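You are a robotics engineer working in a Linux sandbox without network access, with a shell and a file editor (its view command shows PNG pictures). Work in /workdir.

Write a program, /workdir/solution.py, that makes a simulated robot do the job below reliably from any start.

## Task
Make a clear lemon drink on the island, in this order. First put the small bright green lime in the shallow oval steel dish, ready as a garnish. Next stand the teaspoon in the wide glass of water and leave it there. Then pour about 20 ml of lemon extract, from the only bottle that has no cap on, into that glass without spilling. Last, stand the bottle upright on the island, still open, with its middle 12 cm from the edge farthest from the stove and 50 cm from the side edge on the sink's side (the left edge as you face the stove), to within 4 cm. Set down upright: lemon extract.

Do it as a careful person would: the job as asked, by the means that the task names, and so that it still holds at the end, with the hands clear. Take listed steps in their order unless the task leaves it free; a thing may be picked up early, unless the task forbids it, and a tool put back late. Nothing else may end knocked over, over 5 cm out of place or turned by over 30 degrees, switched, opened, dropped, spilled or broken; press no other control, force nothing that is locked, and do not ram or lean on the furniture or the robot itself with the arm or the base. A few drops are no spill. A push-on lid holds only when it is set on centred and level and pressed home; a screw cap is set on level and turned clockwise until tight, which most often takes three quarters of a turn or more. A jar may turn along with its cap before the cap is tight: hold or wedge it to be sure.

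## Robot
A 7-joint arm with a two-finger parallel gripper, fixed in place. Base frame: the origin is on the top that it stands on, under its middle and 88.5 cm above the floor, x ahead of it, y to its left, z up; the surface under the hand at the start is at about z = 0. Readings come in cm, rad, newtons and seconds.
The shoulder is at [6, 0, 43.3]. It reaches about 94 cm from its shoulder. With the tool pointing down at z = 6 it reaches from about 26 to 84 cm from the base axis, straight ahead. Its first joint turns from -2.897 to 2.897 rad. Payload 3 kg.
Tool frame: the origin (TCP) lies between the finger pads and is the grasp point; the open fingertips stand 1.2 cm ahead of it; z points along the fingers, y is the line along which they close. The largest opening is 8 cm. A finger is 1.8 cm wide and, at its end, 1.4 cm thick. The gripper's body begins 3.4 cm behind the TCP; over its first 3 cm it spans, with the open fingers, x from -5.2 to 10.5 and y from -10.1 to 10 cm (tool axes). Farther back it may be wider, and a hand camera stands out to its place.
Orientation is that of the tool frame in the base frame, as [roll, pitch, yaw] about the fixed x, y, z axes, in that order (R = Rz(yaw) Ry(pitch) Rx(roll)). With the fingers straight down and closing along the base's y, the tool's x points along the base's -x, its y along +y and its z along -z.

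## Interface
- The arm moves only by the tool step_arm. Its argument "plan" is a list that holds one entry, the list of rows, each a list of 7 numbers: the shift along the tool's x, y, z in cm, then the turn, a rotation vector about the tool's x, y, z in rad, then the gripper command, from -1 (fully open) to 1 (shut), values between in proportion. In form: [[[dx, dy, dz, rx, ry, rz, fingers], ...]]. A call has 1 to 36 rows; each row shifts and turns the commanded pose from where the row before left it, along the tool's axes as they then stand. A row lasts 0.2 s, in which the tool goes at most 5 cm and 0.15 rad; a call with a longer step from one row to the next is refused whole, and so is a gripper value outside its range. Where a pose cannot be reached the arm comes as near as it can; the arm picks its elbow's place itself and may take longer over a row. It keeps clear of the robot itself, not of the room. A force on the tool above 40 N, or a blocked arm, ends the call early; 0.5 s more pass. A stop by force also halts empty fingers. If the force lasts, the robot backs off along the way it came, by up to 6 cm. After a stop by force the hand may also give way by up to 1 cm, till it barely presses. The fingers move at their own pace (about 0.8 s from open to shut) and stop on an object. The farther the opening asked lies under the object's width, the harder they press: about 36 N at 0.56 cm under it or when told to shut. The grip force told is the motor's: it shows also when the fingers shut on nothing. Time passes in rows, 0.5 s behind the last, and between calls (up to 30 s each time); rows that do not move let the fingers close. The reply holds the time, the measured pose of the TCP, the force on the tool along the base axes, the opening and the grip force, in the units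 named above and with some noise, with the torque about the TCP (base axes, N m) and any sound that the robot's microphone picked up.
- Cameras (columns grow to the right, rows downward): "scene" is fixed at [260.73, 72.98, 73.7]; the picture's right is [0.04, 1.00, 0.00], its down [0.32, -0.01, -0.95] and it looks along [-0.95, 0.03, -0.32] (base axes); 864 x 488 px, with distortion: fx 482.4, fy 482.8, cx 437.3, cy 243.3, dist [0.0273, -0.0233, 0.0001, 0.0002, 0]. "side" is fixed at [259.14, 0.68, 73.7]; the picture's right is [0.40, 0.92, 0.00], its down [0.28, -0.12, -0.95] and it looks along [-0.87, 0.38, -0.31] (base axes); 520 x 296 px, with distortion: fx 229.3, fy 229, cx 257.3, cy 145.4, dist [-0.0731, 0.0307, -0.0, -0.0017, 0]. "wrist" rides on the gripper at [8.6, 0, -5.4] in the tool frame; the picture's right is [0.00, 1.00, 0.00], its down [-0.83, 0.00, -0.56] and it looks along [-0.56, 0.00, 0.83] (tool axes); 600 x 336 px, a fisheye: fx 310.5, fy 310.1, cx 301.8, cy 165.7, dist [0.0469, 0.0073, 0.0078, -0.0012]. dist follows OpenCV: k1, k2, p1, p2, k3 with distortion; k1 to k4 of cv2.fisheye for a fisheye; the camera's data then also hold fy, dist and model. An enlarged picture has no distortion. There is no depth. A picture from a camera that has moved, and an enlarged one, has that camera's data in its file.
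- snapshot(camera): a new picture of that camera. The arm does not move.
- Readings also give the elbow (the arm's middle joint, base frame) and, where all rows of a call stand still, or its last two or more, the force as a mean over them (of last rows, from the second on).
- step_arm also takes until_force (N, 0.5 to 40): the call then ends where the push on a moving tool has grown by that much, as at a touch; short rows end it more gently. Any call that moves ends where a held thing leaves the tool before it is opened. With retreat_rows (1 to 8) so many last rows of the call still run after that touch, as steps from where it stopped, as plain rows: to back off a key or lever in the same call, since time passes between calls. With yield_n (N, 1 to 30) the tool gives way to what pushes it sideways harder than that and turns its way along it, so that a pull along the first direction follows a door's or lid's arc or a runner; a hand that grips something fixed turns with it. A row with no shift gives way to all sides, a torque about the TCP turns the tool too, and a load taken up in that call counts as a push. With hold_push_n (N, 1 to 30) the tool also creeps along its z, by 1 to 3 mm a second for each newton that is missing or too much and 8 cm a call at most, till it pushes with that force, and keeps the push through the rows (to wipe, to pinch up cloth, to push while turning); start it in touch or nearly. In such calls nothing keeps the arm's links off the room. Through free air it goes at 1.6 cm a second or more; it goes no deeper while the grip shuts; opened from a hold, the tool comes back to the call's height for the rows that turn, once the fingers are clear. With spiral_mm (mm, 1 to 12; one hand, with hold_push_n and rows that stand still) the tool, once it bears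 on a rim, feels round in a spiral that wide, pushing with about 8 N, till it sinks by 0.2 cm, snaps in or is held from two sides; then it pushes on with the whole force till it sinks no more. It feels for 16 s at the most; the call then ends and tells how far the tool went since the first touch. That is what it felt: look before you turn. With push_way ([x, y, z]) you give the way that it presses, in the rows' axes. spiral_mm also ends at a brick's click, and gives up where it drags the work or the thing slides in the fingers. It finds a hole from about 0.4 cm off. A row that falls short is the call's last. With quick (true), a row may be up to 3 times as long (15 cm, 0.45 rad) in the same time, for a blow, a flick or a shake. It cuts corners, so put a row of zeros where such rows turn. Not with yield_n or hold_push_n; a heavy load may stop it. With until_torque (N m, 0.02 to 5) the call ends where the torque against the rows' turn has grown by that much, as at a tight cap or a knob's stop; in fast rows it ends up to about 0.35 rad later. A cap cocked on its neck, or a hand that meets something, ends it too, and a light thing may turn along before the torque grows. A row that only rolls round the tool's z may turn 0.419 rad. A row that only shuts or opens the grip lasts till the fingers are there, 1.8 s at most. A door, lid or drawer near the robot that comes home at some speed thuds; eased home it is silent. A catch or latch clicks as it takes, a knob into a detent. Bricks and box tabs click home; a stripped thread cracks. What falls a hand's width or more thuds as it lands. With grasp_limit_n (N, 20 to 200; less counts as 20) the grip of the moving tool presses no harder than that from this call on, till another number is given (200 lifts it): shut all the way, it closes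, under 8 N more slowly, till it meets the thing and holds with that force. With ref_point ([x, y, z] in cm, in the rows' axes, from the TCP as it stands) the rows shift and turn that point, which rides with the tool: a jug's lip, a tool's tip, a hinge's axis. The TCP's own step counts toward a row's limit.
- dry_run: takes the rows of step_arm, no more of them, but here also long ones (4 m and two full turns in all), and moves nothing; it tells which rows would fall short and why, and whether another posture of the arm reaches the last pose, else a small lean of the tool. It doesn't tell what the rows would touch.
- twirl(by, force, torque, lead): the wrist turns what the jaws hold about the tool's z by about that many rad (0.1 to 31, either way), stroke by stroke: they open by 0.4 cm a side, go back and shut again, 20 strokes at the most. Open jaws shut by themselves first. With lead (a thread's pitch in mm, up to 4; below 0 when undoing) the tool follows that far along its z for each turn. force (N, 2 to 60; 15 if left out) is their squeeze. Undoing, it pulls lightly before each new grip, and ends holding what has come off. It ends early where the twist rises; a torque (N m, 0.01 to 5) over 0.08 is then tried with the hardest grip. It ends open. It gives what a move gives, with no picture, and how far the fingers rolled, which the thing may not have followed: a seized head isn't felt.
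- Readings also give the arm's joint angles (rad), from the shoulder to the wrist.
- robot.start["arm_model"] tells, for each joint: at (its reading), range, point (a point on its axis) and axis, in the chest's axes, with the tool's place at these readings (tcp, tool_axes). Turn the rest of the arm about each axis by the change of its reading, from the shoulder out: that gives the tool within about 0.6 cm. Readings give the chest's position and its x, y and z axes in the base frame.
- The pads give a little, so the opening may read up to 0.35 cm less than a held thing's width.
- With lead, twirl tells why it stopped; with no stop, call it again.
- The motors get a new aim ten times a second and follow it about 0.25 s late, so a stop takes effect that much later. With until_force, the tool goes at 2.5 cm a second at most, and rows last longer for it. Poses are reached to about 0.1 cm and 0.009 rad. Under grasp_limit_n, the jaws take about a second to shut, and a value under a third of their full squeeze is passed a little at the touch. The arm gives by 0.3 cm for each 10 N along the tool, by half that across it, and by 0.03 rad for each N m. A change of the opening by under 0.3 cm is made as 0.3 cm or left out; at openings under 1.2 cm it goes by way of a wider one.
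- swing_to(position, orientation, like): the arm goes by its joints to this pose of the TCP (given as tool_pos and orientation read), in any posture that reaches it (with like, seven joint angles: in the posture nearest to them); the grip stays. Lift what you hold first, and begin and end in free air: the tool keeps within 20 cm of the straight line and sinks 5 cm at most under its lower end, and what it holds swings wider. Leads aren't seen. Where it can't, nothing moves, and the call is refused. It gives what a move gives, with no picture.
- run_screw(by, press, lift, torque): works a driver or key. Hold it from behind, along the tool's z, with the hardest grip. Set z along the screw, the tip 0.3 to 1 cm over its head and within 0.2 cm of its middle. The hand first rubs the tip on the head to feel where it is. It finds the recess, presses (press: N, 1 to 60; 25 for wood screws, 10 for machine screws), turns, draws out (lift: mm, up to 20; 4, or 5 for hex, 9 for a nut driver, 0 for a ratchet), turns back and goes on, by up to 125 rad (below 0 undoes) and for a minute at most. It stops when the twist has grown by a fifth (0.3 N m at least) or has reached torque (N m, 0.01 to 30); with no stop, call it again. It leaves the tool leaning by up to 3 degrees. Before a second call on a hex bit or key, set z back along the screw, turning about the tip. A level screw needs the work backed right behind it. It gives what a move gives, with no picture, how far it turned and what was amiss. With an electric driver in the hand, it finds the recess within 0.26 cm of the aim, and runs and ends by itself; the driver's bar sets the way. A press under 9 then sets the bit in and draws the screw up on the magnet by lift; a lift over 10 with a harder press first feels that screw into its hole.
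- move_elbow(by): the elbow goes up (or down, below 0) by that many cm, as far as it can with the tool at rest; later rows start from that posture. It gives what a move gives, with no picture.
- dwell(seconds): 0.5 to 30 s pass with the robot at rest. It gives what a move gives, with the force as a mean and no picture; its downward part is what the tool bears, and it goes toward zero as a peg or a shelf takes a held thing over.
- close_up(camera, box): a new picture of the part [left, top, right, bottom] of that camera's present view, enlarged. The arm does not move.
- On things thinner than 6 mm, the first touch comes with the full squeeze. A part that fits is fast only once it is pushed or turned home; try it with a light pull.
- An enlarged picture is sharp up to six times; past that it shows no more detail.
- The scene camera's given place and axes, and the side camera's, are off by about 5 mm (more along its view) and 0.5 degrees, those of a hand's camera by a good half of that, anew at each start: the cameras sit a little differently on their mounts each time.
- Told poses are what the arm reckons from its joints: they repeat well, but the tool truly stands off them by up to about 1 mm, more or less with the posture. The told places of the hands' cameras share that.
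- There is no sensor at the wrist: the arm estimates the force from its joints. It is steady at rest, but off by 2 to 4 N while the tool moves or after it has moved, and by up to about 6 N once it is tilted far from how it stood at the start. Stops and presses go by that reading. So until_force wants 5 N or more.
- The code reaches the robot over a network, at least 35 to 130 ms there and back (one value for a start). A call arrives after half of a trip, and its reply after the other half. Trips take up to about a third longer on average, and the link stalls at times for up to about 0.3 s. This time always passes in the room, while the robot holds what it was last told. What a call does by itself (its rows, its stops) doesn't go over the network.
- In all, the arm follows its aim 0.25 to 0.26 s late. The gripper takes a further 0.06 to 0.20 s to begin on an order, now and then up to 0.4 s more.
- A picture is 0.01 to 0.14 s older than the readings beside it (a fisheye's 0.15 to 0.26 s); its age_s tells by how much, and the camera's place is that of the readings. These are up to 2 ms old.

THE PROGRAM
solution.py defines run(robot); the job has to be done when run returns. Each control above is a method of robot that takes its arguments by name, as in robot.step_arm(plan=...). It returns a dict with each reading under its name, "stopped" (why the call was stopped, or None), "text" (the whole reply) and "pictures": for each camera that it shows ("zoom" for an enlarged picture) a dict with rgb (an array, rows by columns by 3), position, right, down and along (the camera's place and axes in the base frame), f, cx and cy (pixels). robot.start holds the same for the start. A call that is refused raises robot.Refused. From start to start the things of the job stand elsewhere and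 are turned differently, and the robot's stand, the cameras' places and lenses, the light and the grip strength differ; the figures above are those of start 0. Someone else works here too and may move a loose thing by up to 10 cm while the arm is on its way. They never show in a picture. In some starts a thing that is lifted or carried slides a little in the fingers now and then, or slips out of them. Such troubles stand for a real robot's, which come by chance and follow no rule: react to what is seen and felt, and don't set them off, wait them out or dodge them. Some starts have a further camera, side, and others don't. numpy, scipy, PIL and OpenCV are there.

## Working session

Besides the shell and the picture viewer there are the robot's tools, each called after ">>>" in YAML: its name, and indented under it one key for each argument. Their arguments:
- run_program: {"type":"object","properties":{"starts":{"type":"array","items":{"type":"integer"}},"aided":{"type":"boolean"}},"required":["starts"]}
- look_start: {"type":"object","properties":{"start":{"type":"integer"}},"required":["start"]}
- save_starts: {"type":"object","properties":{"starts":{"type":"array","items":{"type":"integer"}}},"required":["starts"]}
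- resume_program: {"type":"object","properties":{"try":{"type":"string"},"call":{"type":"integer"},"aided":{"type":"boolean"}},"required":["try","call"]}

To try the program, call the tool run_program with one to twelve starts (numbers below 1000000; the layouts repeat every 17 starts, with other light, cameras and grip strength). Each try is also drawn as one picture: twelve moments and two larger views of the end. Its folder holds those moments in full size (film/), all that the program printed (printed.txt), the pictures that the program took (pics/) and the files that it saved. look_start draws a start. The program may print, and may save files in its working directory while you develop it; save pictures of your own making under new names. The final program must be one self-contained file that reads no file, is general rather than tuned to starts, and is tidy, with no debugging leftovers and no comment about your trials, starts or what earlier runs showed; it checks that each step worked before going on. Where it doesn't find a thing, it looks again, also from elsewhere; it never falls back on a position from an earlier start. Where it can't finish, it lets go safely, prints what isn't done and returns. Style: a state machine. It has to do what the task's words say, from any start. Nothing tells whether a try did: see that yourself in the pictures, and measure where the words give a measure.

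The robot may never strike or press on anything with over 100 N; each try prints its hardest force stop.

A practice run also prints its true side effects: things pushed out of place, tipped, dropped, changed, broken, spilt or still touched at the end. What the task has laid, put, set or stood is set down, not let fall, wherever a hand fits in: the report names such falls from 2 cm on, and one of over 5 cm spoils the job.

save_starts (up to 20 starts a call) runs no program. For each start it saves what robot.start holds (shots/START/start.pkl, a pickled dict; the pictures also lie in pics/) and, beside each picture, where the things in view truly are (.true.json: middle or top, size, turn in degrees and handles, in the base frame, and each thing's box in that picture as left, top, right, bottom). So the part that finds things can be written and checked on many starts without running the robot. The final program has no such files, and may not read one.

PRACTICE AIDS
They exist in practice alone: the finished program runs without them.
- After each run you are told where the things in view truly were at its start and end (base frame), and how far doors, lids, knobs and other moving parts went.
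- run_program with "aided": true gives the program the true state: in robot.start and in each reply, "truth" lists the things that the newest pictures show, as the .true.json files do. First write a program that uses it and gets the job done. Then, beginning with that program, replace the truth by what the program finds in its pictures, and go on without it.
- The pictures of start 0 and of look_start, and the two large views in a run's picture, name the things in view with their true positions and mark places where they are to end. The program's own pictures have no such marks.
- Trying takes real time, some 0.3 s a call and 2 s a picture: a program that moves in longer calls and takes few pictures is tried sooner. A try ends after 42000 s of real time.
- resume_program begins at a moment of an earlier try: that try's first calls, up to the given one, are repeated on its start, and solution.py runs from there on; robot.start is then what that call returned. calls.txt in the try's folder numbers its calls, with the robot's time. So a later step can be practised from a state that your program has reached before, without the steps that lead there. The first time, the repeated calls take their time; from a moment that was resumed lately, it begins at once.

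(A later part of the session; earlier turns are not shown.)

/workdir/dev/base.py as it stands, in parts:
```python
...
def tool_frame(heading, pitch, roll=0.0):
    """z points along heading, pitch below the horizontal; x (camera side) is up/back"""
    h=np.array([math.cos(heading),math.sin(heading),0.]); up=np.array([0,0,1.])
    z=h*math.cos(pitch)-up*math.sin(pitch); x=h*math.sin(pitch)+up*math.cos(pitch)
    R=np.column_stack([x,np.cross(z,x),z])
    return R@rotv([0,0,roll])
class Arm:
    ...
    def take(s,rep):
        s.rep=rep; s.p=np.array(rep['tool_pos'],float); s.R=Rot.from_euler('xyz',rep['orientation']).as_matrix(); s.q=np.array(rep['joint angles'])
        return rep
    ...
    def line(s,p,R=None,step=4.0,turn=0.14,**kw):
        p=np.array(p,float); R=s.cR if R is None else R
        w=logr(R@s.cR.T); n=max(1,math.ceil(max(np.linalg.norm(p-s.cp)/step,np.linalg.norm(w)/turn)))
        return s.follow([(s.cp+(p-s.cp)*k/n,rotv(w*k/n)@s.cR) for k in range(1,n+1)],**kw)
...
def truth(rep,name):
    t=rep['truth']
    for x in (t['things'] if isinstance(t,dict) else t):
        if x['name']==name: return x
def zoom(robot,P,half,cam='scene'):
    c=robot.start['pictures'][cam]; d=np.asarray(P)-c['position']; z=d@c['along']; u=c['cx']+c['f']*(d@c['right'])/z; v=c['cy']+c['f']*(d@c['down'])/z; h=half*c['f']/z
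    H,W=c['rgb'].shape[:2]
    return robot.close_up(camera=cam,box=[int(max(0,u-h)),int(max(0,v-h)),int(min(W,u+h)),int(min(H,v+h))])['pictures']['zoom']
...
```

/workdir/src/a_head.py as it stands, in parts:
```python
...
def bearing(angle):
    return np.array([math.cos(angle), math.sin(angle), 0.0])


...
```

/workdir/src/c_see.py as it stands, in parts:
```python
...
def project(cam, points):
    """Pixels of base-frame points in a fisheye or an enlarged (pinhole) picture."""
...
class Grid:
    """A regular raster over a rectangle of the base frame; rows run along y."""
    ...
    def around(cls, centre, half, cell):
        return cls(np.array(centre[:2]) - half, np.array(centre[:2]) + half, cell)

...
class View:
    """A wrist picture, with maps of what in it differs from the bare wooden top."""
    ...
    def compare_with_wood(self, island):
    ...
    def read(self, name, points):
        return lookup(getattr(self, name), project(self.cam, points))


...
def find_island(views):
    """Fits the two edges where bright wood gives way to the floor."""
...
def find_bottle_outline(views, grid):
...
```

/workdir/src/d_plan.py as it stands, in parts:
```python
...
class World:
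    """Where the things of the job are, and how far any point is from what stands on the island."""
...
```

View /workdir/v/m.png

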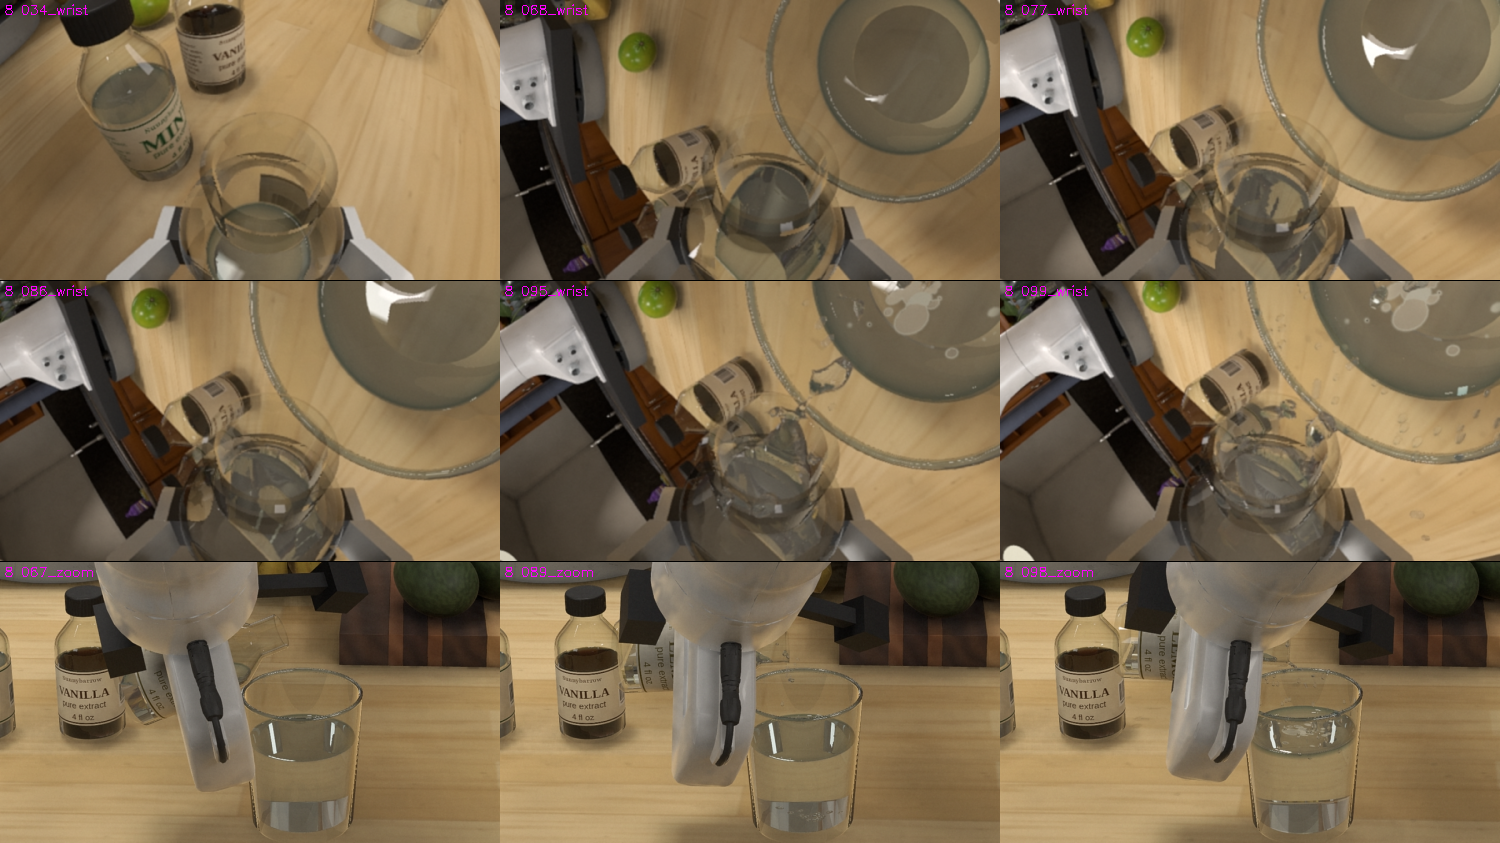

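```bash
cd /workdir; sed -n '/^def run/,$p' runs/005_start8/solution.py; cat > dev/mk.py <<'EOF'
import sys,glob,pickle,time,json,os
sys.path.insert(0,'/workdir/dev')
src=''.join(open(f'/workdir/src/{n}.py').read() for n in ('a_head','b_arm','c_see','d_plan','e_job') if os.path.exists(f'/workdir/src/{n}.py'))
open('/workdir/dev/_all.py','w').write(src)
from _all import *
import _all
D=math.radians
np.set_printoptions(precision=2,suppress=True,linewidth=170)
def load(path):
    path=path[:-4] if path.endswith('.png') else path
    c=json.load(open(path+'.json')); c={k:(np.array(v) if isinstance(v,list) else v) for k,v in c.items()}
    c['rgb']=cv2.imread(path+'.png')[...,::-1].copy(); return c
def draw(img,c,P,col=(255,0,255),s=1):
    for u in ((project(c,P)+0.5)*s-0.5).reshape(-1,2):
        if 0<=u[0]<img.shape[1]-1 and 0<=u[1]<img.shape[0]-1: img[int(round(u[1])),int(round(u[0]))]=col
def save(n,img): cv2.imwrite(n,np.ascontiguousarray(img[...,::-1]))
def toolpose(c):
    al,dn,rt=c['along'],c['down'],c['right']
    x=-0.56*al-0.83*dn; z=0.83*al-0.56*dn; R=np.column_stack([x,rt,z]); return c['position']-R@[8.6,0,-5.4],R
def mkview(c,w=8.0):
    p,R=toolpose(c); hid=[]
    for s in (-1,1):
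        for lo,hi in (((-1.2,w/2-0.2,-1.2),(1.1,w/2+1.6,1.4)),((-1.3,w/2+0.2,-3.4),(1.2,w/2+2.8,-0.8))):
            hid.append(p+(box(lo,hi)*[1,s,1])@R.T)
    return View(c,hid)
def tile(ims,cols):
    h=max(i.shape[0] for i in ims); w=max(i.shape[1] for i in ims)
    ims=[np.pad(i,((0,h-i.shape[0]),(0,w-i.shape[1]),(0,0))) for i in ims]; ims+=[ims[0]*0]*(-len(ims)%cols)
    return np.vstack([np.hstack(ims[k:k+cols]) for k in range(0,len(ims),cols)])
EOF
cat > t7.py <<'EOF'
import sys; sys.path.insert(0,'dev')
from mk import *
L={int(f.split('start')[1].split('/')[0]):pickle.load(open(f,'rb')) for f in glob.glob('runs/00[45]_*/log.pkl')}
ims=[];hs=[]
for s in sorted(L):
    T={t['name']:t for c in L[s].values() for t in c['truth']}
    t0=time.time(); V=[mkview(L[s][f's{i}']) for i in range(8)]
    isl=find_island(V[:4])
    for v in V: v.compare_with_wood(isl)
    g=Grid(isl.corner,isl.corner+[112,62],0.2)
    W=World()
    for n,f in dict(lime=find_lime,dish=find_dish,spoon=find_spoon,glass=find_glass,bottle=find_bottle).items(): W.things[n]=f(V,g)
    b=np.array(T['lemon extract bottle']['centre'][:2]); o=f"{s:2d} hull {W.things['bottle'].xy-b}"
    B=[mkview(L[s][f'bottle{i}']).compare_with_wood(isl) for i in range(2)]
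    t1=time.time()
    for vs in (V,B,B[:1],B[1:]):
        r=find_bottle_outline(vs,Grid.around(W.things['bottle'].xy,3,0.12)); o+=f" | {r.xy-b} {r.score:.2f}"
    t2=time.time(); W.map(V,Grid(isl.corner-2,isl.corner+[115,75],0.5))
    print(o,round(t1-t0,1),round(t2-t1,1),round(time.time()-t2,1))
    if s in (5,12,13,3,8,15):
        hs.append(cv2.resize(cv2.applyColorMap((W.heights*20).astype(np.uint8),cv2.COLORMAP_TURBO)[::-1,:,::-1],None,fx=2,fy=2,interpolation=0))
    if s in (5,13,3): ims+= [cv2.resize(v.cam['rgb'],(468,262)) for v in B[:1]]
save('v/m.png',tile(hs+ims,3))
EOF
python3 t7.py
```

```text
def run(robot):
    a=Arm(robot); log={}; T={}
    def snap(tag):
        r=robot.snapshot(camera='wrist'); log[tag]=r['pictures']['wrist']
        for t in r['truth']: T[(t['name'],tuple(t.get('centre',t.get('top'))))]=t
        log[tag]['truth']=r['truth']
    def view(c,h,p):
        R=tool_frame(D(h),D(p)); a.line(np.array(c)-R@CAM,R,step=4.8)
    V=[(8,-38,70),(-12,-56,70),(10,-62,70),(32,-58,70),(48,-50,80),(62,-26,80),(46,-28,70),(27,-32,70)]
    for i,(x,y,p) in enumerate(V):
        view([x,y,45],180,p); snap(f's{i}')
    get=lambda n:[t for k,t in T.items() if k[0]==n][-1]
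    for n,tag in (('lemon extract bottle','bottle'),('tasting glass','glass')):
        c=np.array(get(n)['centre'])
        view([c[0]-3,c[1],32],180,60); snap(tag+'0')
        view([c[0]-14,c[1],29],180,85); snap(tag+'1')
    pickle.dump(log,open('log.pkl','wb'))
 0 hull [-0.5  0. ] | [-0.38  0.12] 0.17 | [ 0.1  -0.12] 0.57 | [ 0.1  -0.24] 0.78 | [ 0.1  -0.12] 0.39 7.8 0.7 1.3
 1 hull [-0.6  0.2] | [-0.24  0.08] 0.18 | [-0.12  0.08] 0.59 | [ 0.   -0.04] 0.74 | [-0.36  0.08] 0.47 7.1 0.6 1.1
 2 hull [0.  0.1] | [ 0.   -0.26] 0.21 | [0.12 0.1 ] 0.60 | [0.12 0.1 ] 0.79 | [0.12 0.1 ] 0.41 7.5 0.7 1.2
 3 hull [-0.4 -0.3] | [-0.04  0.18] 0.19 | [-0.04  0.06] 0.59 | [ 0.08 -0.06] 0.77 | [0.08 0.18] 0.44 7.4 0.7 1.3
 4 hull [-0.3  0.3] | [-0.3  -0.06] 0.21 | [-0.06  0.18] 0.60 | [-0.06  0.06] 0.75 | [-0.18  0.18] 0.49 7.3 0.6 1.2
 5 hull [-0.2 -0.1] | [-0.2  -0.34] 0.20 | [ 0.04 -0.34] 0.57 | [ 0.04 -0.46] 0.75 | [-0.2  -0.22] 0.41 8.0 0.7 1.3
 7 hull [ 0.4 -0.8] | [-0.2   0.04] 0.19 | [-0.2   0.16] 0.54 | [-0.2   0.16] 0.72 | [-0.32  0.16] 0.37 7.7 0.7 1.4
 8 hull [-0.9  0.4] | [-0.54  0.28] 0.16 | [-0.3   0.28] 0.60 | [-0.18  0.16] 0.75 | [-0.54  0.28] 0.51 7.2 0.7 1.2
10 hull [-0.2 -0.8] | [-0.2   0.16] 0.17 | [-0.32  0.04] 0.60 | [-0.2  -0.08] 0.74 | [-0.44  0.04] 0.52 7.4 0.6 1.2
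12 hull [-0.18  0.31] | [-0.18  0.19] 0.21 | [-0.18  0.07] 0.57 | [-0.18  0.07] 0.74 | [-0.18  0.19] 0.40 7.5 0.6 1.1
13 hull [ 0.57 -2.01] | [-0.03 -0.57] 0.16 | [ 0.21 -0.33] 0.61 | [ 0.33 -0.45] 0.73 | [ 0.09 -0.33] 0.53 7.2 0.7 1.3
14 hull [-0.2 -0.1] | [-0.44 -0.22] 0.17 | [-0.32 -0.34] 0.62 | [-0.2  -0.34] 0.76 | [-0.44 -0.34] 0.52 7.2 0.7 1.2
15 hull [-0.1 -0.1] | [-0.34 -0.22] 0.20 | [-0.1  -0.22] 0.61 | [-0.1  -0.22] 0.76 | [-0.1  -0.22] 0.46 7.4 0.6 1.3
```

View /workdir/v/m.png

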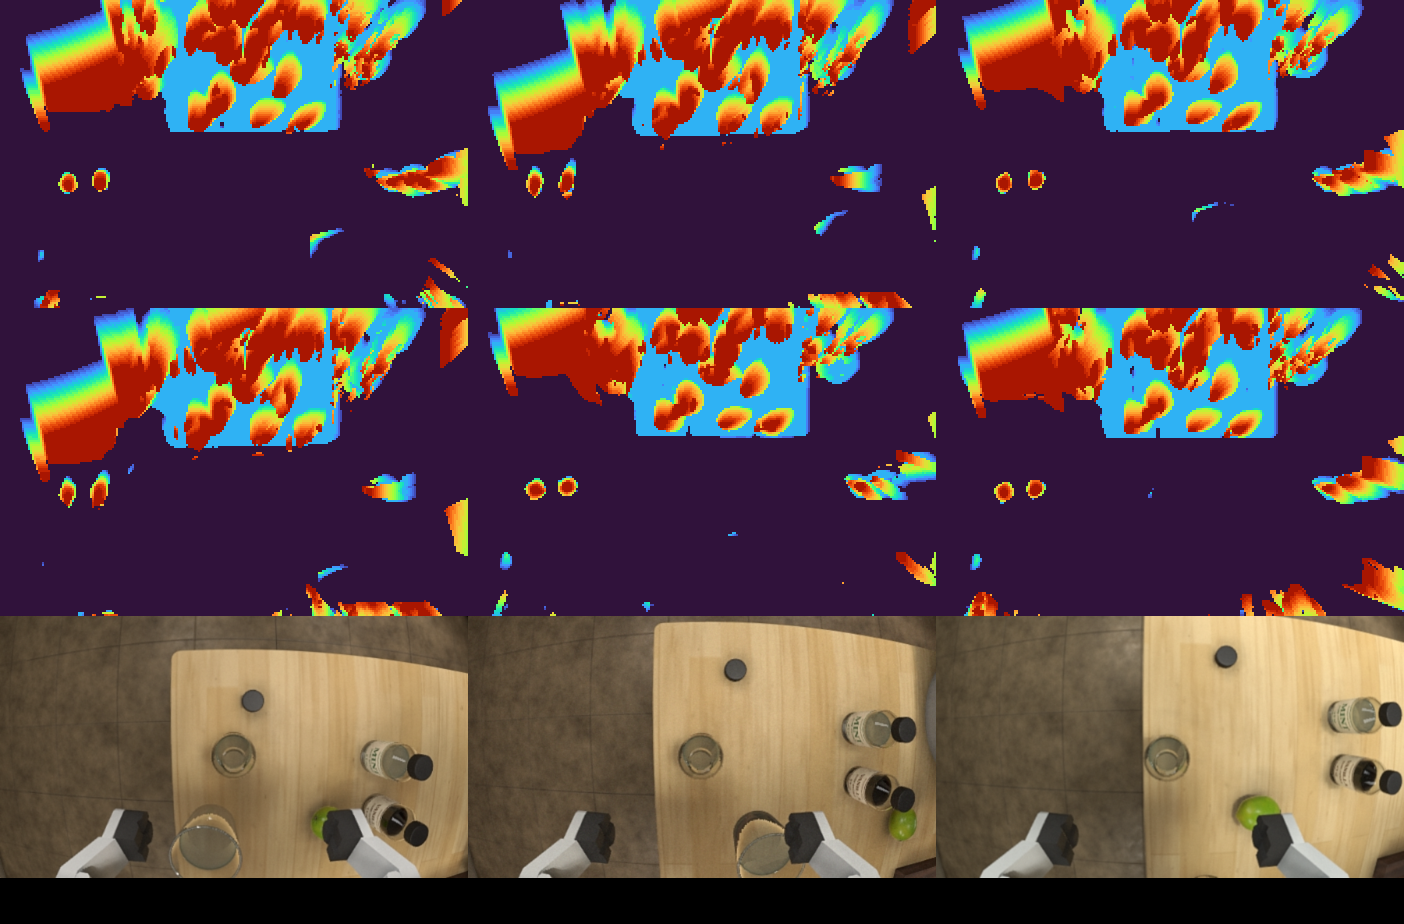

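```bash
cd /workdir; cat dev/base.py > solution.py; cat >> solution.py <<'EOF'
def run(robot):
    a=Arm(robot)
    s=truth(robot.start,'teaspoon'); c=np.array(s['centre']); print(s)
    zoom(robot,c,9)
    yaw=D(s['yaw'])
    for h,p in ((yaw+D(90),25),(yaw,60)):
        R=tool_frame(h,D(p)); P=c-R@np.array([8.6,0,-5.4])-R@np.array([-0.56,0,0.83])*19
        if p==25: R=tool_frame(h,D(10)); P=c-np.array([math.cos(h),math.sin(h),0])*17+[0,0,5.5]
        r=a.take(robot.swing_to(position=[P[0],P[1],28.],orientation=list(Rot.from_matrix(R).as_euler('xyz')))); a.cp,a.cR=a.p.copy(),a.R.copy()
        if p==25: P[2]=9
        a.line(P,R); robot.dwell(seconds=0.6); r=robot.snapshot(camera='wrist'); print(r['tool_pos'],truth(r,'teaspoon'))
        a.line([P[0],P[1],28.],R)
EOF
```

```text
(no output)
```

>>> run_program:
  starts: [13]
  aided: true

```text
start 13: the program crashed; ended at 0 s after 2 calls; force stops 0; side effects: none; picture: runs/006_start13/film.png
truly, at the start (base frame, cm): lime middle [15.8, -60.7, 2.3], turned 96.0 degrees; steel spoon rest middle [54.5, -65.1, 0.9], turned 128.0 degrees; teaspoon middle [78.8, -32.5, 0.7], turned -32.0 degrees; glass top [29.4, -67.2, 0.9], turned 86.0 degrees; two-tier wire stand middle [164.2, 146.5, 18.1], turned 0.0 degrees; lemon extract bottle middle [7.7, -72.7, 5.4], turned -119.0 degrees; tasting glass middle [29.4, -67.2, 4.6], turned 86.0 degrees; island top top [48.1, -27.5, 0.0], turned 0.0 degrees; avocado middle [41.1, -24.0, 6.0], turned 0.0 degrees; avocado middle [48.5, -17.1, 5.3], turned 0.0 degrees; avocado middle [42.6, -9.5, 6.4], turned 0.0 degrees; avocado middle [50.6, -10.5, 6.2], turned 0.0 degrees; avocado middle [35.7, -28.3, 5.7], turned 0.0 degrees; avocado middle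 [52.2, -29.0, 5.6], turned 0.0 degrees; avocado middle [57.7, -19.4, 6.0], turned 0.0 degrees; orange middle [35.8, -6.2, 6.0], turned 0.0 degrees
truly, at the end (base frame, cm): lime middle [15.8, -60.7, 2.3], turned 96.0 degrees; steel spoon rest middle [54.5, -65.1, 0.9], turned 128.0 degrees; teaspoon middle [78.8, -32.5, 0.7], turned -32.0 degrees; glass top [29.4, -67.2, 0.9], turned 86.0 degrees; two-tier wire stand middle [164.2, 146.5, 18.1], turned 0.0 degrees; lemon extract bottle middle [7.7, -72.7, 5.4], turned -119.0 degrees; tasting glass middle [29.4, -67.2, 4.6], turned 86.0 degrees; island top top [48.1, -27.5, 0.0], turned 0.0 degrees; avocado middle [41.1, -24.0, 6.0], turned 0.0 degrees; avocado middle [48.5, -17.1, 5.3], turned 0.0 degrees; avocado middle [42.6, -9.5, 6.4], turned 0.0 degrees; avocado middle [50.6, -10.5, 6.2], turned 0.0 degrees; avocado middle [35.7, -28.3, 5.7], turned 0.0 degrees; avocado middle [52.2, -29.0, 5.6], turned 0.0 degrees; avocado middle [57.7, -19.4, 6.0], turned 0.0 degrees; orange middle [35.8, -6.2, 6.0], turned 0.0 degrees
{'name': 'teaspoon', 'centre': [78.8, -32.5, 0.7], 'size': [14.0, 2.9, 1.4], 'yaw': -32.0, 'tilt': 0, 'foot_top_z': [0.0, 1.4], 'handles': [[77.2, -31.5, 0.7]]}
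Traceback (most recent call last):
  File "solution.py", line 56, in run
    r=a.take(robot.swing_to(position=[P[0],P[1],28.],orientation=list(Rot.from_matrix(R).as_euler('xyz')))); a.cp,a.cR=a.p.copy(),a.R.copy()
             ~~~~~~~~~~~~~~^^^^^^^^^^^^^^^^^^^^^^^^^^^^^^^^^^^^^^^^^^^^^^^^^^^^^^^^^^^^^^^^^^^^^^^^^^^^^^^
Refused: it found no way there; nothing moved
```

```bash
cd /workdir; cat > t8.py <<'EOF'
import sys; sys.path.insert(0,'dev')
from mk import *
c=load(glob.glob('runs/006_start13/pics/*zoom.png')[0]); im=c['rgb']; print(im.shape,c['f'],c['position'])
# rectify onto the spoon's vertical mid plane
u=bearing(D(-32)); a,z=np.meshgrid(np.arange(-8,8,0.0125),np.arange(3,-1.5,-0.0125))
P=np.array([78.8,-32.5,0])+a[...,None]*u+z[...,None]*UP
px=project(c,P).astype(np.float32); o=cv2.remap(im,px,None,cv2.INTER_CUBIC)
for k in range(-8,8): o[::6,int((k+8)*80)]=(255,0,255)
for k in (0,0.5,1,1.5): o[int((3-k)*80),::6]=(0,0,255)
save('v/m.png',tile([o,cv2.resize(im,None,fx=1.0,fy=1.0)[150:-150]],1))
EOF
python3 t8.py
```

```text
(486, 864, 3) 3360.1 [   9.01 -135.03   49.45]
```

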